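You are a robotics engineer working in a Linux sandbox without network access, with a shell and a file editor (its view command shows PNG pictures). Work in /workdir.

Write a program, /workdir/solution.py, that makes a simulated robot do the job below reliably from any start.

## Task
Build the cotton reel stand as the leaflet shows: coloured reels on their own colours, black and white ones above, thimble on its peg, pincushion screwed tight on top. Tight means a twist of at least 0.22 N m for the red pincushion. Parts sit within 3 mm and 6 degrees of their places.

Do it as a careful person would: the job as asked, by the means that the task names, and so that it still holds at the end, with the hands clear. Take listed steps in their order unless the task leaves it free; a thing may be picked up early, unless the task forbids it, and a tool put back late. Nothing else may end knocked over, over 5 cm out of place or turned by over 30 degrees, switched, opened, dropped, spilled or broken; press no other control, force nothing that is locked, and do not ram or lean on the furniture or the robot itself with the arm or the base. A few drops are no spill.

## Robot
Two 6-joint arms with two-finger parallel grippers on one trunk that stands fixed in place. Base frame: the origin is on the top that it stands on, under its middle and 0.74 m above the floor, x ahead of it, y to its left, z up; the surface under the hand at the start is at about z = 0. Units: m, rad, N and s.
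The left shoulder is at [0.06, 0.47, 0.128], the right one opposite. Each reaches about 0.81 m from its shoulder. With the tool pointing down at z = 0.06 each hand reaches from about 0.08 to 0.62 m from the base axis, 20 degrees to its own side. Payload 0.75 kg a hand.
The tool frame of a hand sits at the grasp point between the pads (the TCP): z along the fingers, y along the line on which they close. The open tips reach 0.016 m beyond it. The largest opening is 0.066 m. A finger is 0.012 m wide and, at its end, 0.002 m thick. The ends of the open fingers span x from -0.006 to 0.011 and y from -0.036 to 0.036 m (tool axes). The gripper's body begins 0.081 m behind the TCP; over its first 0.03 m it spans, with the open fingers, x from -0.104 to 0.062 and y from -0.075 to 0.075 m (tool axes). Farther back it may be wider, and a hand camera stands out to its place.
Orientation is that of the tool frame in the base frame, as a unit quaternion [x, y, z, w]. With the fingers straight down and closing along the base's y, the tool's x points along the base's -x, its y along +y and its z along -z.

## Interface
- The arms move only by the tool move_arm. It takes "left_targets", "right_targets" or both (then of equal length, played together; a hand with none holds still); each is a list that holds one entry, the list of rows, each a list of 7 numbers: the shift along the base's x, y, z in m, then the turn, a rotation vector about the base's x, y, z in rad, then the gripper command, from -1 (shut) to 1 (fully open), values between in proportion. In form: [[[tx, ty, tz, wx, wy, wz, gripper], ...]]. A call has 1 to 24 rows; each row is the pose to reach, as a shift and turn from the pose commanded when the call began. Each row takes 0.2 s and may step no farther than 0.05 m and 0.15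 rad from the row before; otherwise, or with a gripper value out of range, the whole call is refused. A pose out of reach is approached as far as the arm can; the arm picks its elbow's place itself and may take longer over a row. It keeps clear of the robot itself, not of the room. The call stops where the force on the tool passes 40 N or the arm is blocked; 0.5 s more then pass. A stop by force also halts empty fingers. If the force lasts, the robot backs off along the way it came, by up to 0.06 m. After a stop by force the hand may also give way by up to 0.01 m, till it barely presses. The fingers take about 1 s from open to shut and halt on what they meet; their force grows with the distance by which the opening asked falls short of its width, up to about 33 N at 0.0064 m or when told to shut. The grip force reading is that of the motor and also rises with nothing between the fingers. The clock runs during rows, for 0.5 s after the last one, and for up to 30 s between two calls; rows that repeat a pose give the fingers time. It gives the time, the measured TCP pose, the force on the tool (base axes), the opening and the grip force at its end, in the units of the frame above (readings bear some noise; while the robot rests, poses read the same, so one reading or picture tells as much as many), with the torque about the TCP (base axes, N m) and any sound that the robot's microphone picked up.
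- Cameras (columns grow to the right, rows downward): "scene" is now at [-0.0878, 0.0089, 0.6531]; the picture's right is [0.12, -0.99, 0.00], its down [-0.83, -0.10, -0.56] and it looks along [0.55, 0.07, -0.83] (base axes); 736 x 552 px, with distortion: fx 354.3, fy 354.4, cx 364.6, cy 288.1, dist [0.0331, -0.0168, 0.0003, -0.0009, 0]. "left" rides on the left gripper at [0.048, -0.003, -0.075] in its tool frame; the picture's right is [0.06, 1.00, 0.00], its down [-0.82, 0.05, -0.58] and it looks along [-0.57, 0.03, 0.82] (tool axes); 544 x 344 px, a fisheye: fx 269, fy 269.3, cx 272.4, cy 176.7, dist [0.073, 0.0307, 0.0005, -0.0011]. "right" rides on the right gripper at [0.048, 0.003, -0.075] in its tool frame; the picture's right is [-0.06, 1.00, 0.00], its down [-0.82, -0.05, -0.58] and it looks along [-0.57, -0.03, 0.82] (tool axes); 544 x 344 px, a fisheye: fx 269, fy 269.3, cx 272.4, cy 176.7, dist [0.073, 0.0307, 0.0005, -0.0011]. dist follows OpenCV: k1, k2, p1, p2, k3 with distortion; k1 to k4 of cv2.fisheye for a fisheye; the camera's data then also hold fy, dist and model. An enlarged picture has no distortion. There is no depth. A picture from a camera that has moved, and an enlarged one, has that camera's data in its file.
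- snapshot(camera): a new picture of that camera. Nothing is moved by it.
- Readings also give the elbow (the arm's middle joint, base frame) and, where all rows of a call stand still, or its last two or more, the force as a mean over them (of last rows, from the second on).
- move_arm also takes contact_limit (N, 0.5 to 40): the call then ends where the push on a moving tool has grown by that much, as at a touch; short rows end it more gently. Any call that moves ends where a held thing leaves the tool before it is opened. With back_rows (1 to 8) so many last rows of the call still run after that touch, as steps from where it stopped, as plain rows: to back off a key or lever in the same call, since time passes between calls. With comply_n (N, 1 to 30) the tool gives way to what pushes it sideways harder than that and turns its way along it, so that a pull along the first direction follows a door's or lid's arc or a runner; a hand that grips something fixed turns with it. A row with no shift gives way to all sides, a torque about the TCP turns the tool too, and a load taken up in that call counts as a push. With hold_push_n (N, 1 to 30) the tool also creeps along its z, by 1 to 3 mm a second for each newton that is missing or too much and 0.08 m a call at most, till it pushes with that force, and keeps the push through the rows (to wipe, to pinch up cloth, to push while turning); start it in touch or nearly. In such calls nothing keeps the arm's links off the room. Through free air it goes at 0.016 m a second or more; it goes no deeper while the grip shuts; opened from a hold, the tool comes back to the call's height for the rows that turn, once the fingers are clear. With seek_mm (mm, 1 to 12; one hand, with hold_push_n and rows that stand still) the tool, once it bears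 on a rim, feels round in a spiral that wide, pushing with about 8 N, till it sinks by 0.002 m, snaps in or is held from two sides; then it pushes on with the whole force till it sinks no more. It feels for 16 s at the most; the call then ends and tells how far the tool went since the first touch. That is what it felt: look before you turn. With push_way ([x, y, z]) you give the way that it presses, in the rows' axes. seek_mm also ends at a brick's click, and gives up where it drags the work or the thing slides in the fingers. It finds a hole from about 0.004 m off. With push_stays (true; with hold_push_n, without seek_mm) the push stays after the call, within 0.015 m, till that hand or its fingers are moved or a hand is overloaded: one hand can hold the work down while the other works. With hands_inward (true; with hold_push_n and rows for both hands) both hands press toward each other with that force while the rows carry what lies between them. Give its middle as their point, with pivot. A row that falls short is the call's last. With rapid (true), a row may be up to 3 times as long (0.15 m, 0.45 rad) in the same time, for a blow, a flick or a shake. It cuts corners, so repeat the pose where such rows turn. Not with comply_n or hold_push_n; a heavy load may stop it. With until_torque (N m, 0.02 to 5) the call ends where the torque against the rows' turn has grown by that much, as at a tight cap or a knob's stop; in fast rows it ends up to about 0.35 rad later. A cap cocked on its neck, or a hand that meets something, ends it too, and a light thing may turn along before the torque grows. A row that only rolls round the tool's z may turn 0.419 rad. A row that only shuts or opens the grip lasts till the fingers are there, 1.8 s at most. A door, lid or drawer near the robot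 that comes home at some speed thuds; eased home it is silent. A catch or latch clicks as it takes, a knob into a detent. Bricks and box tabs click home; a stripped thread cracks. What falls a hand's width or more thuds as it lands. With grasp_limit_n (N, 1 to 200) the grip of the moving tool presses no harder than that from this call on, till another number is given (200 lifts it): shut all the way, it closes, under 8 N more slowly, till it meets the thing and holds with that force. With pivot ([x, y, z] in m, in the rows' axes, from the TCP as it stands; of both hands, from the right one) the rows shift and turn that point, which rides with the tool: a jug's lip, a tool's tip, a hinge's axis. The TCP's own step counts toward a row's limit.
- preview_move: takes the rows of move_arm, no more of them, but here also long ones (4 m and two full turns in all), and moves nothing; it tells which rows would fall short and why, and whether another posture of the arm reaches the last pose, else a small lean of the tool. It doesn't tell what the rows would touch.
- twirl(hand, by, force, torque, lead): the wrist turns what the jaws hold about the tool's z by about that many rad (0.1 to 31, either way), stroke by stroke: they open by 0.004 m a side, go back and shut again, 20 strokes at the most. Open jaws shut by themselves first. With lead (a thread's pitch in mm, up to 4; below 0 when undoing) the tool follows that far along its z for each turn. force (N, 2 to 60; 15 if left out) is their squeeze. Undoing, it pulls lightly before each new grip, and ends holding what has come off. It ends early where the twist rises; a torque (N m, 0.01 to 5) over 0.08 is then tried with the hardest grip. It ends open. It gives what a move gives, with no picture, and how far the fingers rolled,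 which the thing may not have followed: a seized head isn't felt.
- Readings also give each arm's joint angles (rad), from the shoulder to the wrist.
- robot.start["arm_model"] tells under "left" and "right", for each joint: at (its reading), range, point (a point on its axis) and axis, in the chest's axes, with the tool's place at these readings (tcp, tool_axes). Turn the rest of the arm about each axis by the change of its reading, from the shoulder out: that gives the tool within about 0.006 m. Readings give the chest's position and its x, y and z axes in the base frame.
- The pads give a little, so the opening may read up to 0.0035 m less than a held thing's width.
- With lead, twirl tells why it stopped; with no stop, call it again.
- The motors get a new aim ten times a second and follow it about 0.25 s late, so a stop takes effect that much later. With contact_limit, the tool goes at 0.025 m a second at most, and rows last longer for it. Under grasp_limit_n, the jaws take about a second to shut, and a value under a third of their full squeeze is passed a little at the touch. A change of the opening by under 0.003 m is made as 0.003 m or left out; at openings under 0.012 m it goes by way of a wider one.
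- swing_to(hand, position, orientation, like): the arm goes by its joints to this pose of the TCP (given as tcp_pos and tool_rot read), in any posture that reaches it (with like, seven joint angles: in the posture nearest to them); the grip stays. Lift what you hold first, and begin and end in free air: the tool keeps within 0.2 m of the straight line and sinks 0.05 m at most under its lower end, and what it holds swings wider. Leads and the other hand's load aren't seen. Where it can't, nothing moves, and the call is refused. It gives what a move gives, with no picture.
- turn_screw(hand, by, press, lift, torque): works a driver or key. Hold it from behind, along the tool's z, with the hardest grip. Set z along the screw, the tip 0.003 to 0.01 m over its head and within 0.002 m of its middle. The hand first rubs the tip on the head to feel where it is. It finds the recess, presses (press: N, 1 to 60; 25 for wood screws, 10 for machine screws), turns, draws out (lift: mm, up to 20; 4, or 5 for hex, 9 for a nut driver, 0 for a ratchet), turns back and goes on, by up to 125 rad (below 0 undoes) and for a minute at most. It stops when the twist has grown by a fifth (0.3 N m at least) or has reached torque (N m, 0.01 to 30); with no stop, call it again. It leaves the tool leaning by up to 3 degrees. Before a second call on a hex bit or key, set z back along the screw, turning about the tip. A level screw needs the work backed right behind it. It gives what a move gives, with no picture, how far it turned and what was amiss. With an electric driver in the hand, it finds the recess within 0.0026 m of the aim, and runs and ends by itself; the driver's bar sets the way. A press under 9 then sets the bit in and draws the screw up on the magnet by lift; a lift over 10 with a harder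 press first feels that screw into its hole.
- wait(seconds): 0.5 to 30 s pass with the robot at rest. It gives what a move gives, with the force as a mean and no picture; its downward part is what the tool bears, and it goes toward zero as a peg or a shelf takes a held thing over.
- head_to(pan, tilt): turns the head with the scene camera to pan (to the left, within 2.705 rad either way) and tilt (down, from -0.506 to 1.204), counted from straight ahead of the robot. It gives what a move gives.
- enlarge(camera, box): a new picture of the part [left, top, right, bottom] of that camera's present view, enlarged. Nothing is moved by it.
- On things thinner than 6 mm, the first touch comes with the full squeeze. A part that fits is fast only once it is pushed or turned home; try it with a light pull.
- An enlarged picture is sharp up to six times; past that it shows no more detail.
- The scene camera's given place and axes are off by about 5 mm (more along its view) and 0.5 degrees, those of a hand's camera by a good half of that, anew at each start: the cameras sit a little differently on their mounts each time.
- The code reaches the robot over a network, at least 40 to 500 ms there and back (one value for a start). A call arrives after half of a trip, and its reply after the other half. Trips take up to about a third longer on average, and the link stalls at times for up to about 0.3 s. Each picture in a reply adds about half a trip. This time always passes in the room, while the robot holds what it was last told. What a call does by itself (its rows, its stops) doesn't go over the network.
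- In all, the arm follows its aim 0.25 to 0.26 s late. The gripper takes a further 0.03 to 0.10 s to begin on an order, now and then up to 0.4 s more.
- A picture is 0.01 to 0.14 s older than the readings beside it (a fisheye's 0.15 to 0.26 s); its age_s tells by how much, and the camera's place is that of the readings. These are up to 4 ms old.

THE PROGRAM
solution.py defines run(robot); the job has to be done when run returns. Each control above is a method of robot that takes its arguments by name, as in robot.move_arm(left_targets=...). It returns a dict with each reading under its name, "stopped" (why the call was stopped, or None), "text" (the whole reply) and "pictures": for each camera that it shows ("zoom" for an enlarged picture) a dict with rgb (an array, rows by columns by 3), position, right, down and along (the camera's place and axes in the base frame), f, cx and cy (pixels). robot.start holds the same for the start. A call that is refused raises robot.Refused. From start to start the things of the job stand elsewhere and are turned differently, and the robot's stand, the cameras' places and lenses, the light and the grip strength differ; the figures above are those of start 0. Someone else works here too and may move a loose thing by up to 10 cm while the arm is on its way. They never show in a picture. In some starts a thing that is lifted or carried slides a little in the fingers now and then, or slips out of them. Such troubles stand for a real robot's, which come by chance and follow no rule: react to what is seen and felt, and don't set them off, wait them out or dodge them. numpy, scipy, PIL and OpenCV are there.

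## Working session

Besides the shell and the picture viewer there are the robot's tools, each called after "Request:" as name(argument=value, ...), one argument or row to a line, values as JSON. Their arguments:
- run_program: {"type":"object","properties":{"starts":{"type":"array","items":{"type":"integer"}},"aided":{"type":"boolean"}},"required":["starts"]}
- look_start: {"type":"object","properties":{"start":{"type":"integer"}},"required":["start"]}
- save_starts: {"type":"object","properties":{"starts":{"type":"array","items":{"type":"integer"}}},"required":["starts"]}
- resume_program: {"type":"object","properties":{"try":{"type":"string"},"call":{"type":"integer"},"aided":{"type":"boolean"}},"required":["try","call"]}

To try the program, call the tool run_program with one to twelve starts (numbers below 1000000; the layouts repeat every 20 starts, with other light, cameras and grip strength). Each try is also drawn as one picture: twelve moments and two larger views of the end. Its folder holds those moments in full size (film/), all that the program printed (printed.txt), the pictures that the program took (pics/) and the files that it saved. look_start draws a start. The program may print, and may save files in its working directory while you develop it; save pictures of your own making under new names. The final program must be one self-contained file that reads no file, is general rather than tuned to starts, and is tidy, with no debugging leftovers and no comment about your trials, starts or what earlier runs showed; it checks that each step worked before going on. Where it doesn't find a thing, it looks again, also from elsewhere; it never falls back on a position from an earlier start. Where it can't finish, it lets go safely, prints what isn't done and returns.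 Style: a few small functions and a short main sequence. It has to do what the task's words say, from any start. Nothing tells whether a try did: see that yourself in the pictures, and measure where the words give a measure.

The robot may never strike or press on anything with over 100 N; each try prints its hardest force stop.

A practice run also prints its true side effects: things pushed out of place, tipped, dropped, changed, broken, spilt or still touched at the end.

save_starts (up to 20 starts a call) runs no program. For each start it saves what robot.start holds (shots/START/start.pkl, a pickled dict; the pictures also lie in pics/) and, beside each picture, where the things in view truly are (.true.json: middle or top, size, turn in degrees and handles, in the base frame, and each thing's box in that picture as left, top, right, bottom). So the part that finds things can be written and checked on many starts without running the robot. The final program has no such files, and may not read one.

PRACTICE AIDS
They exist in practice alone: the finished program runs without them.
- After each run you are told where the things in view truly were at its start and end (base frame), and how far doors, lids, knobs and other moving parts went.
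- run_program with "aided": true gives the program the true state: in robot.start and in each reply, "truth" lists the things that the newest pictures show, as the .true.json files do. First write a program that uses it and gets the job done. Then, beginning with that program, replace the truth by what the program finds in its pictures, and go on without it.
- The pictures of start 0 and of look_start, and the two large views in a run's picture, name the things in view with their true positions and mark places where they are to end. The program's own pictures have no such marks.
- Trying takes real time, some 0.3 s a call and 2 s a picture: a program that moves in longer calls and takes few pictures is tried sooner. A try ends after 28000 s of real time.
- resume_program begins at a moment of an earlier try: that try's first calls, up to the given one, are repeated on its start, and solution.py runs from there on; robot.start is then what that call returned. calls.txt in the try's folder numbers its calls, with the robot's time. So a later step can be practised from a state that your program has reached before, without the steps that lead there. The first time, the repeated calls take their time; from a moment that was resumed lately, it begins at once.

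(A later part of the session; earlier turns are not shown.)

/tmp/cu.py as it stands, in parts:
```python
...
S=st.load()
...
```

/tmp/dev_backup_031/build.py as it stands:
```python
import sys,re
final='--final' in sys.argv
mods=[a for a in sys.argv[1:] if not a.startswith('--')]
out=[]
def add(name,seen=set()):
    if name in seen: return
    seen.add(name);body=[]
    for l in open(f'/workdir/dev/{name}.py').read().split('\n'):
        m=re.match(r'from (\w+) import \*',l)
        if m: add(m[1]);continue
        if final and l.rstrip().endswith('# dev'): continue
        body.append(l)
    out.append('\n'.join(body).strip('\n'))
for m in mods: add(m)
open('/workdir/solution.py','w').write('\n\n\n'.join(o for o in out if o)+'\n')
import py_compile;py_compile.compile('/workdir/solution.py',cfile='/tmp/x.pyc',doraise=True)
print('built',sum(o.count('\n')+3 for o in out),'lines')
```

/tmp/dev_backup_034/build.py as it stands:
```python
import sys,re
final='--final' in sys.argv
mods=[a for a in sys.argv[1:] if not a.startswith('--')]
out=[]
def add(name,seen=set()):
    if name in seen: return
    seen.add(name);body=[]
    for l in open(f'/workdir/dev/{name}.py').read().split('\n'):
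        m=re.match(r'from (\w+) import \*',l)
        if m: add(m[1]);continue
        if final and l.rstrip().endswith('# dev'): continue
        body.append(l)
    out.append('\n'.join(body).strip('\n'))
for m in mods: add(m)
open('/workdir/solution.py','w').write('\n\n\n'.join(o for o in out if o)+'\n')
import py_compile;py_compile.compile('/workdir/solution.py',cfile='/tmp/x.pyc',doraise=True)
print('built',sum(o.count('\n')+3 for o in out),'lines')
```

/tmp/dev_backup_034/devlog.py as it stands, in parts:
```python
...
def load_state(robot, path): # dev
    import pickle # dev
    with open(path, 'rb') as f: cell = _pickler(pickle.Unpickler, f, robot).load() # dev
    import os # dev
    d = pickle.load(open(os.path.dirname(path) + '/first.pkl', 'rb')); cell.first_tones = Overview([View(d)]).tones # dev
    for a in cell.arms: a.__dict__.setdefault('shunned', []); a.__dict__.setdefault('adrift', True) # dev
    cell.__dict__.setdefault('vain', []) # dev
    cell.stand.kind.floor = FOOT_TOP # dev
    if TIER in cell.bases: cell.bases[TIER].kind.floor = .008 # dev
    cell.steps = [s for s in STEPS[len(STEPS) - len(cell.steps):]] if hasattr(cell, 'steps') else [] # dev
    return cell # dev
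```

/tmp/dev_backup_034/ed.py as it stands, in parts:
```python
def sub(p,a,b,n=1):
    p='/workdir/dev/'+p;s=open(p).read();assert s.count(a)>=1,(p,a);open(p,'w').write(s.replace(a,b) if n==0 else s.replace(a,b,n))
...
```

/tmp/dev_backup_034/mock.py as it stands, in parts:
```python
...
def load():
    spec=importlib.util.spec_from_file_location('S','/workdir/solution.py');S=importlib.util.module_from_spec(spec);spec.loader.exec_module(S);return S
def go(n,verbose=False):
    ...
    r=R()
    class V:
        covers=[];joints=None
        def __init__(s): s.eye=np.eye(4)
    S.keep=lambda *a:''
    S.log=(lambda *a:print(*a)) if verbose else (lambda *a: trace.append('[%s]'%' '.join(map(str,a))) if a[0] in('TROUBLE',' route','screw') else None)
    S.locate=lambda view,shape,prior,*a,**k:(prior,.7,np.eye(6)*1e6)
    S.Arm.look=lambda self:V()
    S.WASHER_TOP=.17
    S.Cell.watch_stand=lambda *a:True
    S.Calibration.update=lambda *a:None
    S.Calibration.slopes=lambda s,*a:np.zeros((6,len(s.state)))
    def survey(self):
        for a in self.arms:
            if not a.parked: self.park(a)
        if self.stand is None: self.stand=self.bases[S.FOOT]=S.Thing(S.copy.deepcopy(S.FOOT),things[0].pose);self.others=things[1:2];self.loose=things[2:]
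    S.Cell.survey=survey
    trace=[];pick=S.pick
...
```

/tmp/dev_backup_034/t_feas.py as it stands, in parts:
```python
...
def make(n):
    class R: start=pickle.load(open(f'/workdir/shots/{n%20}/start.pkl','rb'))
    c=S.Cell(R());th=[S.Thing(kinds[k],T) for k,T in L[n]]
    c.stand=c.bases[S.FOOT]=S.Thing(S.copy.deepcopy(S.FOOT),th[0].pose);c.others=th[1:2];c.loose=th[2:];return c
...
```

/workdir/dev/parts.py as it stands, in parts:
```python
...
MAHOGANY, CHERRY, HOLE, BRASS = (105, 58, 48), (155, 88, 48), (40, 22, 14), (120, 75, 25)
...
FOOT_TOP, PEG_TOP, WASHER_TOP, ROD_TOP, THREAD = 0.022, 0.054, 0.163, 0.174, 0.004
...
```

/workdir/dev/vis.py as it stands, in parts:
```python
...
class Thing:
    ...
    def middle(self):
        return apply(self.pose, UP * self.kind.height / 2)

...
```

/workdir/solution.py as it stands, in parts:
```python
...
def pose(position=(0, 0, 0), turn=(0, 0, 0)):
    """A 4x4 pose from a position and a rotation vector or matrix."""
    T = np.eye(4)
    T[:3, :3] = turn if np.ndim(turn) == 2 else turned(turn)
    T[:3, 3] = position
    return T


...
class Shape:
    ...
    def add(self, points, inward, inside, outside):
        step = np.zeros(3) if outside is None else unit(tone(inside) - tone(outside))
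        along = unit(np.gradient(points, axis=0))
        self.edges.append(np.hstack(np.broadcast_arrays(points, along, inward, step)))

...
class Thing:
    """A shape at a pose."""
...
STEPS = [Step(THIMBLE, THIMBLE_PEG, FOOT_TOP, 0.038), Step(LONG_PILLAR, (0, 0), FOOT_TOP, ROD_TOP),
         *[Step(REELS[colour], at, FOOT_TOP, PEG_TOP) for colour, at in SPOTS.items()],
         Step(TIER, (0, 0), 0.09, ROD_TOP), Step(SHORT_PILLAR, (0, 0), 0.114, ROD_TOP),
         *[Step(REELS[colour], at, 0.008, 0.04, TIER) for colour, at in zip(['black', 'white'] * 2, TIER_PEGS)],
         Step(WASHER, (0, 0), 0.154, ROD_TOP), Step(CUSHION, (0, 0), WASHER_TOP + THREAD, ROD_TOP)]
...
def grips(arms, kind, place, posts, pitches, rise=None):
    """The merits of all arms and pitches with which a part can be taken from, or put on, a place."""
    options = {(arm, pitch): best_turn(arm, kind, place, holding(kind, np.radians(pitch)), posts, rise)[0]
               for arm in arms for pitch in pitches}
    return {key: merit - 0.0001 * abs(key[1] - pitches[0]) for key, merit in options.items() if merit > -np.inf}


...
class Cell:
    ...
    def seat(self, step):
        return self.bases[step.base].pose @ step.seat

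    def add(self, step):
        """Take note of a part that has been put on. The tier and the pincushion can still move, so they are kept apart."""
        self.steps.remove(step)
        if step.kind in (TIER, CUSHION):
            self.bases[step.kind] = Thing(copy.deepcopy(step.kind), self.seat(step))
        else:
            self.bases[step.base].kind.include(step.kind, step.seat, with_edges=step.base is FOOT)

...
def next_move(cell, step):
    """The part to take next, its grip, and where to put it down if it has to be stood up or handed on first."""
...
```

```bash
cd /workdir/dev; cat job.py
```

```text
from cell import *


# ---------------------------------------------------------------- handling the parts

SQUEEZE = 25
PITCHES = [20, 10, 0, 28, 36, 44, 50, -15, -36, -44, 70, 90, -90, 135, -135]


def shows_hole(view, T):
    """Whether a dark hole shows where a lying thimble at pose T would have its closed end."""
    heights = np.arange(0.019, 0.03, 0.001)
    red = view.colours(view.pixels(apply(T, [[(x, y, z) for x, y, _ in THIMBLE.patch] for z in heights])))[..., 0]
    return np.median(red, axis=1).min() < 0.5 * np.median(view.rgb[:100, :, 0])


def sight(cell, arm, thing, reach):
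    """Find a thing again with the hand's camera."""
    view, before = arm.look(), thing.pose
    lying = before[2, 2] < 0.9
    spin = 0.05 if thing.kind.square else 0.15 if lying else 1e-4
    lift, lean = 0.001 if before[2, 3] < 0.02 else 0.002, 0.15 if lying and thing.kind is CUSHION else 0.005
    spread = [0.005, 0.005, lift, lean, lean, spin]
    thing.pose, score, _ = locate(view, thing.kind, before, spread, reach, cell.things(thing))
    log('sight', thing.kind.name, arm.hand, score, mm(gap(thing.pose, before)), keep('sight ' + thing.kind.name, view, [(thing.kind, thing.pose, cell.things(thing))])) # dev
    if score < 0.22:
        raise Trouble(f'the {thing.kind.name} is not where it was')
    if thing.kind is THIMBLE and not on_end(thing.pose) and shows_hole(view, thing.pose):
        log('  other way round') # dev
        thing.pose = pose(thing.middle(), UP * np.pi) @ pose(-thing.middle()) @ thing.pose


def close_on(arm, thing, goal, squeeze=SQUEEZE):
    """Bring the open fingers exactly to their goal and shut them. Gives the thing's pose in the tool frame."""
    kind = thing.kind
    arm.line(goal)
    arm.settle(goal, kind.pad, 0.0015)
    if gap(arm.tool(), goal)[2] > 0.009:
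        log('  off', mm(gap(arm.tool(), goal))) # dev
        raise Trouble(f'the fingers did not get round the {kind.name}')
    arm.grip(0, grasp_limit_n=squeeze)
    log('  at', mm(gap(arm.tool(), goal)), 'width', arm.width * 1e3, arm.reply[arm.hand + '_finger_force']) # dev
    if abs(arm.width + 0.002 - kind.width) > 0.005:
        raise Trouble(f'the {kind.name} was not gripped')
    held = inverse(arm.tool()) @ thing.pose
    return pose([0, -apply(held, UP * kind.grip)[1], 0]) @ held


def pick(cell, arm, thing, pitch):
    """Take a part from the table. Says whether it did; it doesn't if the part lies at quite another angle than thought."""
    kind, held = thing.kind, holding(thing.kind, np.radians(pitch))
    log('pick', kind.name, arm.hand, pitch) # dev
    thing.pose = best_turn(arm, kind, thing.pose, held, cell.posts())[1]
    arm.opening = min(kind.width + ROOM_TO_GRIP, WIDEST)
    cell.travel(arm, backed_off(thing.pose @ inverse(held)))
    cell.vain.append(thing.middle())
    sight(cell, arm, thing, 0.012)
    goal = thing.pose @ inverse(held)
    if np.linalg.norm(gap(goal, arm.tool())[3:]) > 0.5:
        cell.vain.pop()
        return False
    for distance in (0.02, 0.006):
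        arm.line(backed_off(goal, distance))
    arm.load = Thing(kind, close_on(arm, thing, goal))
    cell.vain.pop()
    cell.loose.remove(thing)
    arm.line(backed_off(goal))
    return True


def between_fingers(kind, T):
    """Whether a part's axis, at this pose in the tool frame, passes between the pads."""
    x, _, z = apply(T, np.outer(np.linspace(0, kind.height, 15), UP)).T
    return np.any((abs(x - 0.004) < 0.01) & (z < 0.016))


def find_slid(view, load, blockers):
    """The best fit of a held part, wherever it may have slid and tipped between the fingers."""
    weight, pad = np.diag(1 / np.square([0.004, 0.001, 0.004, 0.03, 0.12, 0.03])), load.kind.pad
    fits = [(pose(pad + [x, 0, z], [0, tip, 0]) @ pose(-pad) @ load.pose, 0, None) for tip in np.radians(range(-72, 73, 12))
            for x in np.arange(-0.016, 0.017, 0.004) for z in np.arange(-0.016, 0.025, 0.004)]
    for count, spreads in ((None, (5,)), (60, (5, 4, 3)), (10, (4, 3, 2.5, 2, 1.5, 1.5, 1.5))):
        fits = [refine(view, load.kind, T, T, weight, blockers, spreads) for T, _, _ in fits[:count]]
        fits = sorted((fit for fit in fits if between_fingers(load.kind, fit[0])), key=lambda fit: -fit[1])
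    return fits[:1]


def check_load(cell, arm, view):
    """See how the part sits in the fingers. Says whether it was made out, and whether it has slid or tipped by much."""
    load, eye, back = arm.load, view.eye, inverse(arm.tool())
    view.eye, blockers = back @ eye, [Thing(base.kind, back @ base.pose) for base in cell.bases.values()]
    T, score, _ = locate(view, load.kind, load.pose, [0.0015, 0.001, 0.0015, 0.02, 0.03, 0.02], 0.003, blockers)
    firm = score # dev
    if score < 0.58:
        T, score, _ = max([(T, score + 0.08, None), *find_slid(view, load, blockers)], key=lambda fit: fit[1])
    view.eye, change = eye, gap(T, load.pose)
    log('  load', firm, score, mm(change), 'w', arm.width * 1e3, keep('load ' + load.kind.name, view, [(load.kind, arm.tool() @ T, list(cell.bases.values()))]) if firm < 0.45 else '') # dev
    if score < 0.3:
        return False, False
    load.pose = T
    return True, np.linalg.norm(change[:3]) > 0.005 or np.linalg.norm(change[3:]) > 0.09


def aim_at(cell, arm, step, view, watched):
    """The step's seat as it lies from the hand, found in the same picture as the held part. The tier has play to turn."""
    base = cell.bases[step.base]
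    blockers = [Thing(arm.load.kind, arm.held()), *cell.things(base)]
    spread = [0.001, 0.001, 0.0007, 0.003, 0.003, 0.07 if step.base is TIER else 0.01]
    T, score, _ = locate(view, base.kind, base.pose, spread, 0.002, blockers)
    log('  stand', score, mm(gap(T @ step.seat, cell.seat(step))), keep('put ' + step.kind.name, view, [(step.kind, blockers[0].pose, []), (base.kind, T, blockers)])) # dev
    if score < 0.3 and not watched:
        raise Trouble('the stand is not where it was')
    if score > 0.3 and step.base is TIER:
        base.pose = nudged(base.pose, gap(T, base.pose) * [0, 0, 0, 0, 0, 1])
    return flat(T @ step.seat) if score > 0.25 else cell.seat(step)


def height_over(arm, place):
    return arm.held()[2, 3] - place[2, 3]


def line_up(arm, place, height):
    """Bring the held part's underside to just above this height over the place."""
    goal = place @ inverse(arm.load.pose)
    for more in (0.009, 0.004):
        arm.line(raised(goal, height + more))
    arm.settle(raised(goal, height), arm.load.pose[:3, 3], 0.0007)
    log('  over', mm(gap(arm.held(), raised(place, height)))) # dev


def slide_down(cell, arm, place, rise):
    """Lower the held part along its peg, stage by stage. Says whether it got to its seat."""
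    goal = place @ inverse(arm.load.pose)
    for height in np.linspace(rise, -0.001, int(rise / 0.024) + 2)[1:]:
        arm.line(raised(goal, height), 0.005, free=False)
        log('  down', mm(gap(arm.held(), raised(place, height))), np.array(arm.reply[arm.hand + '_force'])) # dev
        on_tip = height_over(arm, place) > rise - 0.002 and arm.reply[arm.hand + '_force'][2] > 7
        if on_tip or height_over(arm, place) > height + 0.01:
            return False
    if height_over(arm, place) > 0.0015:
        arm.line(raised(goal, -0.003 - height_over(arm, place)), 0.005, free=False)
    check_load(cell, arm, arm.look())
    log('  seat', mm(gap(arm.held(), place))) # dev
    x, y, z, *tilt, _ = gap(arm.held(), place)
    return z < min(0.004, rise / 2) and np.hypot(x, y) < 0.007 and np.hypot(*tilt) < min(20 * rise, 0.2)


def put_on(cell, arm, step):
    """Bring the held part over its peg and lower it onto its seat. After misses, feel for the peg in a widening spiral."""
    for attempt in range(14):
        place = best_turn(arm, step.kind, cell.seat(step), arm.load.pose, cell.posts(), step.hover)[1]
        if place is None:
            raise Trouble(f'the {step.kind.name} is held askew')
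        turn = inverse(cell.seat(step)) @ place
        cell.travel(arm, raised(place @ inverse(arm.load.pose), step.hover))
        watched, view = cell.watch_stand(arm), arm.look()
        seen, slid = check_load(cell, arm, view)
        if attempt and not seen:
            break
        if slid:
            continue
        place = aim_at(cell, arm, step, view, watched) @ turn
        feel = pose(turned(UP * 2.4 * attempt)[0] * 0.001 * np.sqrt(max(attempt - 1, 0)))
        line_up(arm, feel @ place, step.rise)
        if slide_down(cell, arm, feel @ place, step.rise):
            return place
        arm.line(raised(arm.tool(), step.hover - height_over(arm, place)), 0.01, free=False)
    raise Trouble(f'the {step.kind.name} does not go on')


def let_go(cell, arm, kind, place):
    """Open the fingers as far as there is room and lift them off the part. Gives the pose in which it stays."""
    openings = [min(kind.width + more, WIDEST) for more in (0.024, 0.018, 0.013, ROOM_TO_LET_GO)]
    arm.load = None
    roomy = (width for width in openings if clearance(arm.body(arm.joints, hand_spheres(width)), cell.posts()) > 0.003)
    arm.grip(next(roomy, openings[-1]))
    arm.line(raised(arm.tool(), 0.033), 0.01)
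    view = arm.look()
    spread = [0.003, 0.003, 0.0015, 0.01, 0.01, 0.05 if kind.square or place[2, 2] < 0.9 else 1e-3]
    T, score, _ = locate(view, kind, place, spread, 0.005, cell.things())
    log('  check', score, mm(gap(T, place)), 'open', arm.opening * 1e3, keep('check ' + kind.name, view, [(kind, T, cell.things())])) # dev
    if score < 0.2:
        raise Trouble(f'the {kind.name} did not stay')
    return T


def put_down(cell, arm, rests):
    """Put the held part on the table, in the first of these poses that the hand can bring it to."""
    kind = arm.load.kind
    for _ in range(3):
        places = (best_turn(arm, kind, rest, arm.load.pose, cell.posts(), 0.05)[1] for rest in rests)
        place = next((place for place in places if place is not None), None)
        if place is None:
            raise Trouble(f'there is no room to put the {kind.name} down')
        cell.travel(arm, raised(place @ inverse(arm.load.pose), 0.035))
        if not check_load(cell, arm, arm.look())[1]:
            break
    line_up(arm, place, 0.002)
    arm.line(raised(place @ inverse(arm.load.pose), -0.002), 0.005, free=False)
    log('  put down', mm(gap(arm.held(), place))) # dev
    cell.loose.append(Thing(kind, nudged(place, gap(let_go(cell, arm, kind, place), place) * [1, 1, 0, 0, 0, 1])))
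    cell.withdraw(arm)


def last_resorts(arm, rests):
    """Poses just over these spots of the table in which the held part can be let go, however it sits in the fingers."""
    spheres = spheres_of(arm)
    for x, y in (rest[:2, 3] for rest in rests):
        T = pointing([x, y, 0], np.arctan2(y - arm.chain.shoulder[1], x - arm.chain.shoulder[0]), 0.2)
        yield raised(T, 0.003 - (apply(T, spheres[:, :3])[:, 2] - spheres[:, 3]).min()) @ arm.load.pose


def next_move(cell, step):
    """The part to take next, its grip, and where to put it down if it has to be stood up or handed on first."""
    kind, posts, stops = step.kind, cell.posts(), None
    takings = {thing: grips(cell.arms, kind, thing.pose, posts, PITCHES) for thing in cell.loose if thing.kind is kind}
    puttings = grips(cell.arms, kind, cell.seat(step), posts, PITCHES[:6], step.hover)
    ways = {grip: (merit, None) for grip, merit in puttings.items()}

    def leads_on(grip, T):
        return grip in ways and (on_end(T) or ways[grip][1] is not None)

    for _ in range(5):
        moves = [(merits[grip] + ways[grip][0], thing, grip)
                 for thing, merits in takings.items() for grip in merits if leads_on(grip, thing.pose)]
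        if moves:
            _, thing, grip = max(moves, key=lambda move: move[0])
            return thing, grip, ways[grip][1]
        stops = stops or [(rest, grips(cell.arms, kind, rest, posts, PITCHES)) for rest in cell.free_rests(kind)]
        further = [(merits[grip] + merits[onward] + ways[onward][0], grip, rest) for rest, merits in stops
                   for onward in merits if leads_on(onward, rest) for grip in merits]
        ways = {grip: (merit, rest) for merit, grip, rest in sorted(further, key=lambda way: way[0])}
    raise Trouble(f'the {kind.name} cannot be brought to its place')


def fetch(cell, step):
    """Get the step's part into a hand that can put it on, by way of free spots if need be."""
    for _ in range(8):
        thing, (arm, pitch), rest = next_move(cell, step)
        if not pick(cell, arm, thing, pitch):
            continue
        if rest is None:
            return arm
        put_down(cell, arm, [rest])
    raise Trouble(f'the {step.kind.name} does not get into the right hand')


# ---------------------------------------------------------------- screwing the pincushion down

STROKE_STEP, TIGHT = 0.11, 0.38


def screwed(T, axis, angle):
    """Pose T turned clockwise about the upright line through a point."""
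    return pose(axis, -UP * angle) @ pose(-axis) @ T


def turning_room(cell, arm, T, sense):
    """How far the hand can turn about the rod from pose T; sense 1 is clockwise."""
    spheres, posts, angle = hand_spheres(WIDEST), cell.posts(cell.bases.get(CUSHION)), 0
    while angle < 2.5:
        q = arm.posture(screwed(raised(T, 0.005), cell.stand.pose[:3, 3], sense * (angle + 1.5 * STROKE_STEP)))
        if not arm.allows(q) or clearance(arm.body(q, spheres), posts) < 0.005:
            break
        angle += STROKE_STEP
    return angle


def circle(arm, T, axis, first, last, **options):
    """Take the hand round an upright axis, between two angles from pose T. Says whether it got there."""
    angles = np.linspace(first, last, int(abs(last - first) / STROKE_STEP) + 2)[1:]
    return arm.follow([arm.joints_for(screwed(T, axis, angle)) for angle in angles], **options)


def stroke(arm, held, angle):
    """Turn the gripped pincushion, bearing down a little. Says whether it ran freely."""
    start = arm.tool() @ held # dev
    done = circle(arm, raised(arm.tool(), -0.001), (arm.tool() @ held)[:3, 3], 0, angle, free=False, until_torque=0.12)
    log('  stroke', angle, done, mm(gap(arm.tool() @ held, start)), 'twist', arm.twist(), 'F', np.array(arm.reply[arm.hand + '_force']), 'w', arm.width * 1e3) # dev
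    return done


def tighten(arm, held, room):
    """Creep on till the wrist bears the full twist. Says whether it came to that."""
    start = arm.tool()
    for angle in np.arange(0.04, min(room, 0.9), 0.035):
        arm.follow([arm.joints_for(screwed(start, (start @ held)[:3, 3], angle))], free=False)
        log('  creep', angle, arm.twist(), mm(gap(arm.tool(), start)), 'w', arm.width * 1e3) # dev
        if arm.twist() > TIGHT and arm.send([arm.aim]) and arm.twist() > TIGHT - 0.04:
            arm.follow([arm.joints], free=False)
            return True
    return False


def go_back(arm, place, held, angle):
    """Open the fingers and take them round the pincushion, to this angle from their middle pose."""
    middle = raised(place @ inverse(held), 0.002)
    arm.grip(WIDEST)
    circle(arm, middle, place[:3, 3], -gap(arm.tool(), middle)[5], angle)


def best_stroke(cell):
    """The arm, grip and middle pose for long strokes with an upright hand, and how far they reach either way."""
    strokes, cushion = [], cell.bases[CUSHION]
    for arm in cell.arms:
        for pitch in np.radians([0, 5, 10, 15, 20, 25, 32]):
            held = holding(CUSHION, pitch)
            place = best_turn(arm, CUSHION, cushion.pose, held, cell.posts(cushion), 0.035)[1]
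            if place is not None:
                back, on = (turning_room(cell, arm, place @ inverse(held), sense) for sense in (-1, 1))
                strokes.append((min(back + on, 3) - 3 * pitch, arm, held, place, back, on))
    if not strokes:
        raise Trouble('no hand can turn the pincushion')
    return max(strokes, key=lambda option: option[0])[1:]


def screw_down(cell):
    """Turn the pincushion stroke by stroke till it sits on the washer and is tight."""
    save_state(cell, 19) # dev
    cushion, snug = cell.bases[CUSHION], False
    arm, held, cushion.pose, back, on = best_stroke(cell)
    log('screw', arm.hand, np.degrees(np.arccos(-held[2, 2])), back, on) # dev
    arm.opening = WIDEST
    cell.travel(arm, raised(cushion.pose @ inverse(held), 0.035))
    sight(cell, arm, cushion, 0.012)
    arm.line(raised(cushion.pose @ inverse(held), 0.002))
    go_back(arm, cushion.pose, held, -back)
    for _ in range(int(45 / (back + on + 0.1)) + 6):
        sight(cell, arm, cushion, 0.006)
        cushion.pose = flat(cushion.pose)
        log('  height', cushion.pose[2, 3] * 1e3) # dev
        snug = snug and cushion.pose[2, 3] < WASHER_TOP + 0.002
        start = screwed(cushion.pose @ inverse(held), cushion.pose[:3, 3], -back)
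        gripped = close_on(arm, cushion, start, 200 if snug else SQUEEZE)
        tight = snug and tighten(arm, gripped, back + on)
        snug = not snug and not stroke(arm, gripped, back + on)
        go_back(arm, cushion.pose, held, 0 if tight else -back)
        if tight:
            arm.line(raised(arm.tool(), 0.033), 0.01)
            return
    raise Trouble('the pincushion does not get tight')


# ---------------------------------------------------------------- the job

def fit_part(cell, step):
    """Put a step's part on its seat and see that it stays there."""
    if step not in cell.steps:
        return
    save_state(cell, len(STEPS) - len(cell.steps)) # dev
    if not any(thing.kind is step.kind for thing in cell.loose):
        cell.search(step.kind)
    for thing in cell.loose:
        if thing.kind is step.kind and np.linalg.norm(gap(thing.pose, cell.seat(step))[:3]) < 0.006:
            log('it is on its seat already') # dev
            cell.loose.remove(thing)
            return cell.add(step)
    arm = fetch(cell, step)
    place = put_on(cell, arm, step)
    if step.kind is CUSHION:
        save_state(cell, 18) # dev
        held, arm.load = arm.load.pose, None
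        stroke(arm, held, turning_room(cell, arm, arm.tool(), 1))
        go_back(arm, place, held, 0)
    T = let_go(cell, arm, step.kind, place)
    if np.linalg.norm(T[:3, 3] - place[:3, 3]) > 0.006:
        raise Trouble(f'the {step.kind.name} is off its seat')
    cell.add(step)
    cell.withdraw(arm)


def start_afresh(cell):
    """Empty the hands and look where everything is."""
    for arm in cell.arms:
        if arm.parked and not arm.load:
            continue
        arm.send([arm.aim])
        if arm.load and arm.width < arm.load.kind.width - 0.008:
            arm.load = None
        if not arm.load and arm.opening == 0:
            arm.grip(arm.width + ROOM_TO_GRIP)
        cell.withdraw(arm)
    cell.survey()
    for arm in cell.arms:
        if arm.load:
            rests = cell.free_rests(arm.load.kind)
            put_down(cell, arm, rests + list(last_resorts(arm, rests)))
            cell.survey()


def persist(cell, action, *arguments):
    """Do something, starting afresh whenever it goes wrong. Says whether it got done."""
    for attempt in range(8):
        try:
            if attempt:
                start_afresh(cell)
            action(cell, *arguments)
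            return True
        except Exception as trouble:
            print(f'Setback: {trouble}.')
            log('TROUBLE', repr(trouble), 'call', cell.robot.n) # dev
            if not isinstance(trouble, Trouble): import traceback; log(traceback.format_exc()) # dev
            save_state(cell, 100 * (attempt + 1) + len(STEPS) - len(cell.steps)) # dev
    return False


def run(robot):
    robot = Counted(robot) # dev
    cell = Cell(robot)
    done = (persist(cell, Cell.survey)
            and all(persist(cell, Cell.calibrate, arm) for arm in cell.arms)
            and all(persist(cell, fit_part, step) for step in STEPS)
            and persist(cell, screw_down))
    if not persist(cell, start_afresh):
        print('The hands may not be clear.')
    if done:
        print('The stand is built and the pincushion is tight.')
    else:
        print('Not done:', ', '.join([step.kind.name for step in cell.steps] + ['tightening the pincushion']))
```

```bash
cd /workdir/dev; cat vis.py; cat st.py; cat ed.py
```

```text
"""Builds the cotton reel stand.

Everything is found by fitting its outline to pictures. The head's camera maps the table, and each arm is calibrated
against the stand's foot. Part by part, a hand then picks, lines up with the peg as its own camera sees it, lowers and
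checks. Last, the pincushion is turned down in strokes till the wrist feels it tight. Units: m, rad, N.
"""
import contextlib
import copy
import itertools
from functools import cached_property

import cv2
import numpy as np
from scipy.optimize import linear_sum_assignment
from scipy.spatial.transform import Rotation

UP = np.array([0.0, 0.0, 1.0])


# ---------------------------------------------------------------- poses

def turned(vector):
    return cv2.Rodrigues(np.array(vector, float))[0]


def pose(position=(0, 0, 0), turn=(0, 0, 0)):
    """A 4x4 pose from a position and a rotation vector or matrix."""
    T = np.eye(4)
    T[:3, :3] = turn if np.ndim(turn) == 2 else turned(turn)
    T[:3, 3] = position
    return T


def inverse(T):
    return np.linalg.inv(T)


def apply(T, points):
    return np.asarray(points) @ T[:3, :3].T + T[:3, 3]


def nudged(T, twist):
    """T shifted by twist[:3] and turned about its own origin by twist[3:]."""
    return pose(T[:3, 3] + twist[:3], turned(twist[3:]) @ T[:3, :3])


def gap(T, start):
    """The twist that nudges start into T."""
    turn = Rotation.from_matrix(T[:3, :3] @ start[:3, :3].T).as_rotvec()
    return np.r_[T[:3, 3] - start[:3, 3], turn]


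def raised(T, height):
    return pose(UP * height) @ T


def flat(T, height=None):
    """The nearest upright pose."""
    yaw = np.arctan2(T[1, 0] - T[0, 1], T[0, 0] + T[1, 1])
    return pose([*T[:2, 3], T[2, 3] if height is None else height], UP * yaw)


def on_end(T):
    return abs(T[2, 2]) > 0.9


def unit(v):
    return v / (np.linalg.norm(v, axis=-1, keepdims=True) + 1e-12)


# ---------------------------------------------------------------- pictures

class View:
    """A picture and its camera; eye is the camera's pose, which may be corrected later."""

    def __init__(self, picture):
        self.data = picture
        axes = np.array([picture['right'], picture['down'], picture['along']], float).T
        self.read = pose(picture['position'], Rotation.from_matrix(axes).as_matrix())
        self.eye = self.read.copy()
        self.size = np.array(picture['rgb'].shape[1::-1])
        self.covers = []

    @cached_property
    def rgb(self):
        return cv2.GaussianBlur(self.data['rgb'].astype(np.float32), (0, 0), 0.8)

    def pixels(self, points):
        d, local = self.data, apply(inverse(self.eye), points)
        xy = local[..., :2] / np.maximum(local[..., 2:], 1e-3)
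        r = np.linalg.norm(xy, axis=-1, keepdims=True) + 1e-9
        if d.get('model') == 'fisheye':
            a = np.arctan(r)
            xy = xy / r * a * np.polyval([*d['dist'][::-1], 1], a * a)
        elif d.get('model') == 'radial':
            xy = xy * np.polyval([*d['dist'][1::-1], 1], np.minimum(r * r, 2))
        return xy * [d['f'], d.get('fy', d['f'])] + [d['cx'] - 0.5, d['cy'] - 0.5]

    def colours(self, pixels):
        flat = pixels.reshape(len(pixels), -1, 2).astype(np.float32)
        found = cv2.remap(self.rgb, flat, None, cv2.INTER_LINEAR, borderMode=cv2.BORDER_REPLICATE)
        return found.reshape(pixels.shape[:-1] + (3,))

    def shows(self, pixels):
        inside = ((pixels > 3) & (pixels < self.size - 4)).all(axis=-1)
        for hull in self.covers:
            edge = np.roll(hull, -1, axis=0) - hull
            offset = pixels[..., None, :] - hull
            inside &= (edge[:, 0] * offset[..., 1] < edge[:, 1] * offset[..., 0]).any(axis=-1)
        return inside


def tone(rgb):
    """Log colour with the brightness played down, so that steps hardly depend on the light."""
    level = np.log(np.asarray(rgb, np.float32) + 12)
    level -= 0.73 * level.mean(axis=-1, keepdims=True)
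    return 1.5 * level


# ---------------------------------------------------------------- shapes

class Shape:
    """Edges to look for (with the colours inside and outside of each) and cylinders that hide things."""

    def __init__(self):
        self.edges, self.sides, self.solids, self.square = [], [], [], False

    def add(self, points, inward, inside, outside):
        step = np.zeros(3) if outside is None else unit(tone(inside) - tone(outside))
        along = unit(np.gradient(points, axis=0))
        self.edges.append(np.hstack(np.broadcast_arrays(points, along, inward, step)))

    def ring(self, r, z, inside=None, outside=None, at=(0, 0), count=36, slope=0):
        """A level circle; slope is how steeply the surface rises from it on the inside."""
        angle = np.arange(-1, count + 1) * 2 * np.pi / count
        out = np.c_[np.cos(angle), np.sin(angle), 0 * angle]
        self.add(r * out + [*at, z], slope * UP - out, inside, outside)
        self.edges[-1] = self.edges[-1][1:-1]

    def line(self, start, end, inward, inside=None, outside=None, count=8):
        self.add(np.linspace(start, end, count), np.array(inward, float), inside, outside)

    def side(self, low, high, inside=None, outside=None, at=(0, 0), count=8):
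        """The outline of a cone between (radius, height) low and high."""
        step = np.zeros(3) if outside is None else unit(tone(inside) - tone(outside))
        slope = (high[0] - low[0]) / (high[1] - low[1])
        self.sides += [[*at, r, z, slope, sign, *step] for r, z in np.linspace(low, high, count) for sign in (-1, 1)]

    def solid(self, r, low, high, at=(0, 0)):
        self.solids.append([*at, r, low, high])

    def include(self, other, T, with_edges):
        """Add the cylinders of another shape that stands upright at pose T, and maybe its edges."""
        R, lift = T[:3, :3], T[2, 3]
        self.solids += [[*apply(T, [x, y, 0])[:2], r, low + lift, high + lift] for x, y, r, low, high in other.solids]
        if with_edges:
            self.edges += [np.c_[apply(T, e[:, :3]), e[:, 3:6] @ R.T, e[:, 6:9] @ R.T, e[:, 9:]] for e in other.edges]
            self.sides += [[*apply(T, [x, y, 0])[:2], r, z + lift, *rest] for x, y, r, z, *rest in other.sides]

    def seen(self, T, eye):
        """The shape that describes its looks at pose T from a point in its own frame."""
        return self

    def outline(self, eye):
        """Rows of point, tangent, inward direction and colour step, as seen from eye."""
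        rows = list(self.edges)
        if self.sides:
            table = np.array(self.sides)
            x, y, r, z, slope, sign = table[:, :6].T
            touch = (r - slope * (z - eye[2])) / np.hypot(eye[0] - x, eye[1] - y)
            angle = np.arctan2(eye[1] - y, eye[0] - x) + sign * np.arccos(np.clip(touch, -1, 1))
            out = np.c_[np.cos(angle), np.sin(angle), 0 * angle]
            points = np.c_[x, y, z] + r[:, None] * out
            rows.append(np.c_[points, unit(UP + slope[:, None] * out), -out, table[:, 6:]][abs(touch) < 1])
        return np.vstack(rows)

    def hides(self, points, eye, swell=0.0):
        if not self.solids:
            return np.zeros(len(points), bool)
        x, y, r, low, high = np.array(self.solids).T[..., None]
        way = eye - points + 1e-9
        dx, dy = points[:, 0] - x, points[:, 1] - y
        ends = np.sort([(low - swell - points[:, 2]) / way[:, 2], (high + swell - points[:, 2]) / way[:, 2]], axis=0)
        t = np.clip(-(dx * way[:, 0] + dy * way[:, 1]) / (way[:, 0] ** 2 + way[:, 1] ** 2 + 1e-12),
                    np.maximum(ends[0], 0), ends[1])
        crossed = np.hypot(dx + t * way[:, 0], dy + t * way[:, 1]) < r + swell
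        return (crossed & (ends[1] > 0) & (ends[0] < 1)).any(axis=0)


class Thing:
    """A shape at a pose."""

    def __init__(self, kind, T):
        self.kind, self.pose = kind, T

    def middle(self):
        return apply(self.pose, UP * self.kind.height / 2)

    def hides(self, points, view):
        back = inverse(self.pose)
        return self.kind.hides(apply(back, points), apply(back, view.eye[:3, 3]), 0.001)

    def posts(self):
        """Upright cylinders that contain it, as rows of x, y, radius and top."""
        x, y, r, low, high = np.array(self.kind.solids).T
        lean = np.linalg.norm(self.pose[:2, 2])
        levels = np.linspace(high, low, 1 if lean < 0.1 else 4)
        tops = [apply(self.pose, np.c_[x, y, z]) + np.outer(lean * r, UP) for z in levels]
        return np.vstack([np.insert(top, 2, r, axis=1) for top in tops])


# ---------------------------------------------------------------- fitting shapes to pictures

def visible_edges(view, shape, T, blockers=()):
    """Points, pixels, outward normals and colour steps of the edges that the view can show."""
    eye = apply(inverse(T), view.eye[:3, 3])
    shape = shape.seen(T, eye)
    rows = shape.outline(eye)
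    points = apply(T, rows[:, :3])
    pixels = view.pixels(points)
    keep = view.shows(pixels) & ~shape.hides(rows[:, :3], eye, -0.0002)
    for other in blockers:
        keep &= ~other.hides(points, view)
    along = unit(view.pixels(apply(T, rows[:, :3] + 1e-4 * rows[:, 3:6])) - pixels)
    normals = along[:, ::-1] * [1, -1]
    inward = view.pixels(apply(T, rows[:, :3] + 1e-4 * rows[:, 6:9])) - pixels
    normals *= np.where((normals * inward).sum(axis=1) > 0, -1, 1)[:, None]
    return points[keep], pixels[keep], normals[keep], rows[keep, 9:]


def edge_match(inner, outer, steps):
    """0 to 1: how much a pair of tones looks like the edge that is looked for."""
    change = inner - outer
    size = np.linalg.norm(change, axis=-1) + 1e-6
    agree = np.where(steps.any(axis=-1), (change * steps).sum(axis=-1) / size, 0.6)
    return size ** 2 / (size ** 2 + 0.12 ** 2) * np.clip(0.25 + 0.9 * agree, 0, 1) ** 1.5


def edge_offsets(view, pixels, normals, steps, spread):
    """For each edge point, how far along its normal the likeliest edge lies, and how good that is."""
    reach = int(2.5 * spread) + 3
    s = np.arange(-reach, reach + 1)
    strip = view.colours(pixels[:, None] + s[:, None] * normals[:, None])
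    tones = tone(strip)
    slope = np.linalg.norm(strip[:, 2:] - strip[:, :-2], axis=-1)
    before, here, after = slope[:, :-2], slope[:, 1:-1], slope[:, 2:]
    good = edge_match(tones[:, :-4], tones[:, 4:], steps[:, None]) * ((here >= before) & (here > after))
    good *= 0.6 + 0.4 * here / (here.max(axis=1, keepdims=True) + 1e-6)
    place = s[2:-2] + 0.5 * (before - after) / np.minimum(before - 2 * here + after, -1e-6)
    best = np.arange(len(good)), np.argmax(good * np.exp(-0.5 * (s[2:-2] / spread) ** 2), axis=1)
    return np.where(good[best] > 0, place[best], 0), good[best]


def refine(view, shape, T, prior, weight, blockers=(), spreads=(5, 4, 3, 2.5, 2, 1.5, 1.5, 1.5)):
    """Pull pose T onto the picture's edges. Gives the pose, its score and the edges' information matrix."""
    score, information = 0.0, np.zeros((6, 6))
    for spread in spreads:
        points, pixels, normals, steps = visible_edges(view, shape, T, blockers)
        if len(points) < 12:
            return T, 0.0, np.zeros((6, 6))
        offsets, good = edge_offsets(view, pixels, normals, steps, spread)
        moved = view.pixels(points[:, None] + 1e-5 * np.eye(3)) - pixels[:, None]
        pull = (moved * normals[:, None]).sum(axis=-1) / 1e-5
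        J = np.c_[pull, np.cross(points - T[:3, 3], pull)]
        twist = np.zeros(6)
        for _ in range(3):
            w = good / (1 + ((offsets - J @ twist) / (0.6 * spread)) ** 2) ** 2 / spread ** 2
            information = J.T @ (J * w[:, None])
            twist = np.linalg.solve(information + weight, J.T @ (w * offsets) + weight @ gap(prior, T))
        T = nudged(T, twist)
        score = np.sum(good * np.exp(-0.5 * ((offsets - J @ twist) / 1.2) ** 2)) / (len(good) + 10)
    return T, score, information


def coarse_shifts(view, shape, T, reach, blockers=(), count=3):
    """The few shifts of the whole outline, within reach pixels, that match the picture best."""
    _, pixels, normals, steps = visible_edges(view, shape, T, blockers)
    if len(pixels) < 12:
        return []
    some = slice(None, None, len(pixels) // 130 + 1)
    pixels, normals, steps = pixels[some, None], normals[some, None], steps[some, None]
    stride = max(1.5, reach / 20)
    line = np.arange(-reach, reach + stride, stride)
    shifts = np.stack(np.meshgrid(line, line), axis=-1).reshape(-1, 2)
    inner, outer = (tone(view.colours(pixels + shifts + k * (1 + stride) * normals)) for k in (-1, 1))
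    scores = edge_match(inner, outer, steps).mean(axis=0).reshape(len(line), -1).astype(np.float32)
    peaks = np.flatnonzero(scores == cv2.dilate(scores, np.ones((5, 5))))
    return shifts[peaks[np.argsort(-scores.ravel()[peaks])[:count]]]


def locate(view, shape, prior, spread, reach, blockers=()):
    """Find a shape near its expected pose. spread: the prior's deviations; reach: search radius in metres."""
    weight = np.diag(1 / np.square(spread))
    middle = apply(prior, shape.outline(np.ones(3))[:, :3].mean(axis=0))
    scale = apply(inverse(view.eye), middle)[2] / view.data['f']
    shifts = [np.zeros(2), *coarse_shifts(view, shape, prior, reach / scale, blockers)]
    yaws = [0, -spread[5], spread[5]] if shape.square else [0]
    starts = [nudged(prior, np.r_[view.eye[:3, :2] @ shift * scale, 0, 0, yaw]) for shift in shifts for yaw in yaws]
    return max((refine(view, shape, T, prior, weight, blockers) for T in starts), key=lambda fit: fit[1])
"""helpers to load a saved dev state offline with the built solution"""
import sys,os,pickle,glob,importlib.util,numpy as np,cv2
np.set_printoptions(precision=3,suppress=True,linewidth=200)
def load(path='/workdir/solution.py'):
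    spec=importlib.util.spec_from_file_location('S',path);S=importlib.util.module_from_spec(spec);sys.modules['S']=S;spec.loader.exec_module(S);S.log=lambda *a:print(*a);return S
def view(S,run,k):
    d,eye,covers,items=pickle.load(open(f'/workdir/runs/{run}/k{k:03d}.pkl','rb'));d=dict(d,rgb=cv2.imdecode(d['rgb'],1));v=S.View(d);v.eye=eye;v.covers=covers;return v,items
class _R:
    start=None;Refused=Exception;n=0
def state(S,path): return S.load_state(_R(),'/workdir/runs/'+path)
def picture(run,n):
    import json
    f=glob.glob(f'/workdir/runs/{run}/pics/{n:03d}_*.json') if isinstance(n,int) else [f'/workdir/runs/{run}/pics/{n}.json']
    d=json.load(open(f[0]));d['rgb']=cv2.imread(f[0][:-4]+'png')[:,:,::-1].copy();return d
def raw_view(S,run,n,arm,width):
    """a calibrated hand view from a run's pics; sets the arm's joints"""
    mount=S.inverse(arm.chain.tool)@S.View(picture(run,'000_'+arm.hand)).read
    d=picture(run,n);arm.joints=arm.chain.solve(S.View(d).read@S.inverse(mount));arm.width=width
    class R:
        def snapshot(s,camera): return {'pictures':{camera:d}}
    arm.robot=R();return arm.look()
def overlay(S,v,items,centre=None,half=60,k=3,label=''):
    im=cv2.resize(np.ascontiguousarray(np.asarray(v.data['rgb'])[:,:,::-1]),None,fx=k,fy=k,interpolation=cv2.INTER_CUBIC)
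    for shape,T,bl in items:
        P,px,n,stp=S.visible_edges(v,shape,T,bl)
        if len(px):
            for p,o,g in zip(px,*S.edge_offsets(v,px,n,stp,1.5)):
                cv2.circle(im,tuple(np.round(((p+.5)*k-.5)*16).astype(int)),22,(0,255,0) if g>.3 and abs(o)<1.2 else (255,0,255) if g>.3 else (255,120,0),-1,cv2.LINE_AA,4)
    c=v.pixels(S.apply(items[0][1],[0,0,items[0][0].height/2])) if centre is None else np.array(centre)
    im=cv2.getRectSubPix(im,(2*half*k,2*half*k),tuple(float(x) for x in c*k));cv2.putText(im,label,(3,16),0,.55,(255,0,0),2);return im
def sub(p,a,b,n=1):
    p='/workdir/dev/'+p;s=open(p).read();assert s.count(a)>=1,(p,a);open(p,'w').write(s.replace(a,b) if n==0 else s.replace(a,b,n))
def cut(p,a,b,new):
    """replace from the start of a up to (not including) b; b=None: to the end"""
    p='/workdir/dev/'+p;s=open(p).read();i=s.index(a);j=s.index(b,i+1) if b else len(s);open(p,'w').write(s[:i]+new+s[j:])
```

```bash
cd /workdir/dev; python3 - <<'E'
from ed import *
sub('mock.py',"    S.WASHER_TOP=.17\n","    S.WASHER_TOP=.17;S.shows_hole=lambda *a:False\n")
sub('devlog.py',"    cell.stand.kind.floor = FOOT_TOP # dev\n","    cell.stand.kind.floor = FOOT_TOP # dev\n    for b in cell.bases.values(): b.kind.__dict__.setdefault('side_view', b.kind); b.kind.__dict__.setdefault('colours', [MAHOGANY]) # dev\n")
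E
cd /workdir; python3 dev/build.py job; nproc; free -g | head -2; for i in 3 5 8 11; do (LIE=1 timeout 550 python3 dev/mock.py $i 2>&1 | cut -c1-900 | head -8) & done; wait
```

```text
built 1796 lines
2
               total        used        free      shared  buff/cache   available
Mem:               3           0           3           0           0           3
Setback: the long pillar cannot be brought to its place.
Setback: the long pillar cannot be brought to its place.
Setback: the long pillar cannot be brought to its place.
Setback: the long pillar cannot be brought to its place.
Setback: the long pillar cannot be brought to its place.
Setback: the long pillar cannot be brought to its place.
Setback: the long pillar cannot be brought to its place.
Setback: the long pillar cannot be brought to its place.
Setback: the pink reel cannot be brought to its place.
Setback: the pink reel cannot be brought to its place.
Setback: the pink reel cannot be brought to its place.
Setback: the pink reel cannot be brought to its place.
Setback: the pink reel cannot be brought to its place.
Setback: the pink reel cannot be brought to its place.
Setback: the pink reel cannot be brought to its place.
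Setback: the pink reel cannot be brought to its place.
```

```bash
cd /workdir; pgrep -af mock.py | head; ls /tmp/dev_backup_034 | head -5; diff <(sed -n '/^def next_move/,/^def fetch/p' /tmp/final_035.py) <(sed -n '/^def next_move/,/^def fetch/p' solution.py); cat dev/t_feas.py | head -40
```

```text
arm.py
base0.py
build.py
cal1.py
cal2.py
2c2
<     """The part to take next, its grip, and where to put it down if it can't go straight to its seat."""
---
>     """The part to take next, its grip, and where to put it down if it has to be stood up or handed on first."""
7c7,11
<     for _ in range(4):
---
> 
>     def leads_on(grip, T):
>         return grip in ways and (on_end(T) or ways[grip][1] is not None)
> 
>     for _ in range(5):
9c13
<                  for thing, merits in takings.items() for grip in merits if grip in ways]
---
>                  for thing, merits in takings.items() for grip in merits if leads_on(grip, thing.pose)]
15,16c19,20
<                    for onward in merits if onward in ways for grip in merits]
<         ways = {grip: (merit, rest) for merit, grip, rest in sorted(further, key=lambda way: way[0])} | ways
---
>                    for onward in merits if leads_on(onward, rest) for grip in merits]
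>         ways = {grip: (merit, rest) for merit, grip, rest in sorted(further, key=lambda way: way[0])}
"""quick feasibility of takings / seats in random layouts"""
import sys;sys.path.insert(0,'/workdir/dev')
from st import *
S=load();L=pickle.load(open('/workdir/dev/layouts.pkl','rb'))
kinds={k.name:k for k in [S.FOOT,S.LEAFLET]+[s.kind for s in S.STEPS]}
def make(n):
    class R: start=pickle.load(open(f'/workdir/shots/{n%20}/start.pkl','rb'))
    c=S.Cell(R());th=[S.Thing(kinds[k],T) for k,T in L[n]]
    c.stand=c.bases[S.FOOT]=S.Thing(S.copy.deepcopy(S.FOOT),th[0].pose);c.others=th[1:2];c.loose=th[2:];return c
def feasible(c,kind,T,pitches,rise=None):
    posts=c.posts()
    return next(((a.hand,p) for p in pitches for a in c.arms if S.best_turn(a,kind,T,S.holding(kind,np.radians(p)),posts,rise)[1] is not None),None)
if __name__=='__main__':
  for n in range(int(sys.argv[1]),int(sys.argv[2])):
    c=make(n);out=[]
    for step in S.STEPS:
        ts=[t for t in c.loose if t.kind is step.kind];ok=[t for t in ts if feasible(c,t.kind,t.pose,S.PITCHES)]
        if not ok: out.append('TAKE %s %s'%(step.kind.name,ts[0].pose[:2,3].round(2)))
        if not feasible(c,step.kind,c.seat(step),S.PITCHES[:6],step.hover): out.append('SEAT %s %s'%(step.kind.name,c.seat(step)[:2,3].round(2)))
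        c.loose.remove((ok or ts)[0]);c.add(step)
    if out: print(n,'foot',c.stand.pose[:2,3].round(2),'leaf',c.others[0].pose[:2,3].round(2),*out,flush=True)
```

```bash
cd /workdir; sed -i "s#spec_from_file_location('S','/workdir/solution.py');S=importlib.util.module_from_spec(spec);spec.loader.exec_module(S);return S#spec_from_file_location('S',os.environ.get('SOL','/workdir/solution.py'));S=importlib.util.module_from_spec(spec);spec.loader.exec_module(S);return S#" dev/mock.py
cat > /tmp/t_lie.py <<'E'
"""one part lying at a random spot/orientation at its step: is there a plan? new vs old"""
import sys;sys.path.insert(0,'/workdir/dev')
import t_feas as F, numpy as np, time
S=F.S
rng=np.random.default_rng(int(sys.argv[1]))
bad=0;N=0
t0=time.time()
while time.time()-t0<float(sys.argv[2]):
    n=int(rng.integers(20));c=F.make(n);k=int(rng.integers(18))
    for step in S.STEPS[:k]:
        c.loose.remove(next(t for t in c.loose if t.kind is step.kind));c.add(step)
    step=S.STEPS[k]
    if len(step.kind.rests)<2: continue
    th=next(t for t in c.loose if t.kind is step.kind)
    for t in list(c.loose):
        if t.kind is step.kind and t is not th: c.loose.remove(t)
    posts=c.posts(th)
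    for _ in range(100):
        a=rng.uniform(0,.8);p=(1-a)*th.pose[:2,3]+a*c.seat(step)[:2,3]+rng.normal(0,.04,2)
        T=S.pose([*p,0],[0,0,rng.uniform(0,7)])@step.kind.rests[int(rng.integers(1,len(step.kind.rests)))]
        own=S.Thing(step.kind,T).posts()
        room=(np.linalg.norm(own[:,None,:2]-posts[None,:,:2],axis=2)-own[:,None,2]-posts[None,:,2]).min()
        if room>0: break
    th.pose=T;N+=1
    try:
        thing,(arm,pitch),rest=S.next_move(c,step);res='ok %s %d'%(arm.hand,pitch)
    except S.Trouble as e:
        tk=S.grips(c.arms,step.kind,th.pose,c.posts(),S.PITCHES)
        res='FAIL takings %s'%[(a.hand[0],p) for a,p in tk];bad+=1
        print(n,step.kind.name,p.round(2),'zz %.1f'%T[2,2],'room %.0f'%(room*1e3),res,flush=True)
print('bad',bad,'of',N)
E
(timeout 500 python3 /tmp/t_lie.py 1 300 2>&1 | cut -c1-200 | tail -30) & (timeout 500 python3 /tmp/t_lie.py 2 300 2>&1 | cut -c1-200 | tail -30); wait
```

```text
14 green reel [ 0.44 -0.03] zz 0.0 room 4 FAIL takings []
bad 1 of 21
19 pink reel [0.2  0.38] zz 0.0 room 35 FAIL takings []
bad 1 of 21
```

```bash
cd /workdir; cat > /tmp/t_lie2.py <<'E'
import sys;sys.path.insert(0,'/workdir/dev')
import t_feas as F, numpy as np, time
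S=F.S
for n in map(int,sys.argv[1:]):
    c=F.make(n);rng=np.random.default_rng(n)
    for t in c.loose:
        if len(t.kind.rests)>1 and rng.random()<1: t.pose=S.pose([*t.pose[:2,3],0],[0,0,rng.uniform(0,7)])@t.kind.rests[1]
    for step in S.STEPS:
        if step.kind.name in('long pillar','pink reel'):
            th=next(t for t in c.loose if t.kind is step.kind)
            tk=S.grips(c.arms,step.kind,th.pose,c.posts(),S.PITCHES)
            posts=c.posts(th);own=th.posts()
            room=(np.linalg.norm(own[:,None,:2]-posts[None,:,:2],axis=2)-own[:,None,2]-posts[None,:,2]).min()
            print(n,step.kind.name,th.middle().round(2),'axis',th.pose[:2,2].round(2),'room %.0f'%(room*1e3),[(a.hand[0],p) for a,p in tk],flush=True)
        c.loose.remove(next(t for t in c.loose if t.kind is step.kind));c.add(step)
E
timeout 300 python3 /tmp/t_lie2.py 3 5 8 11 2>&1 | cut -c1-220 | head -20
```

```text
3 long pillar [ 0.47 -0.31  0.01] axis [-0.59 -0.8 ] room -0 [('r', 44), ('r', 50), ('r', -36), ('r', -44), ('r', 70), ('r', 90), ('r', -90)]
3 pink reel [0.11 0.17 0.02] axis [0.92 0.4 ] room 11 []
5 long pillar [0.09 0.03 0.01] axis [-0.42  0.91] room 16 []
5 pink reel [0.28 0.23 0.02] axis [ 0.93 -0.36] room 50 [('l', 44), ('l', 50), ('l', -36), ('l', -44), ('l', 70), ('l', 90), ('l', -90), ('l', 135), ('l', -135)]
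8 long pillar [ 0.07 -0.23  0.01] axis [ 0.72 -0.69] room 56 [('r', 44), ('r', 50), ('r', -36), ('r', -44), ('r', 70), ('r', 90), ('r', -90), ('r', 135), ('r', -135)]
8 pink reel [0.36 0.06 0.02] axis [-0.98  0.18] room 38 [('l', -36), ('l', -44), ('l', 70), ('l', 90), ('l', -90), ('l', 135), ('r', -36), ('r', -44), ('r', 135)]
11 long pillar [ 0.46 -0.42  0.01] axis [0.98 0.2 ] room -3 [('r', 70), ('r', 90), ('r', -90)]
11 pink reel [0.12 0.21 0.02] axis [ 0.72 -0.69] room 90 [('l', 44), ('l', 50), ('l', -36), ('l', -44), ('l', 70), ('l', 90), ('l', -90), ('l', 135), ('l', -135), ('r', 44), ('r', 50), ('r', -36), ('r', -44), ('r', 135),
```

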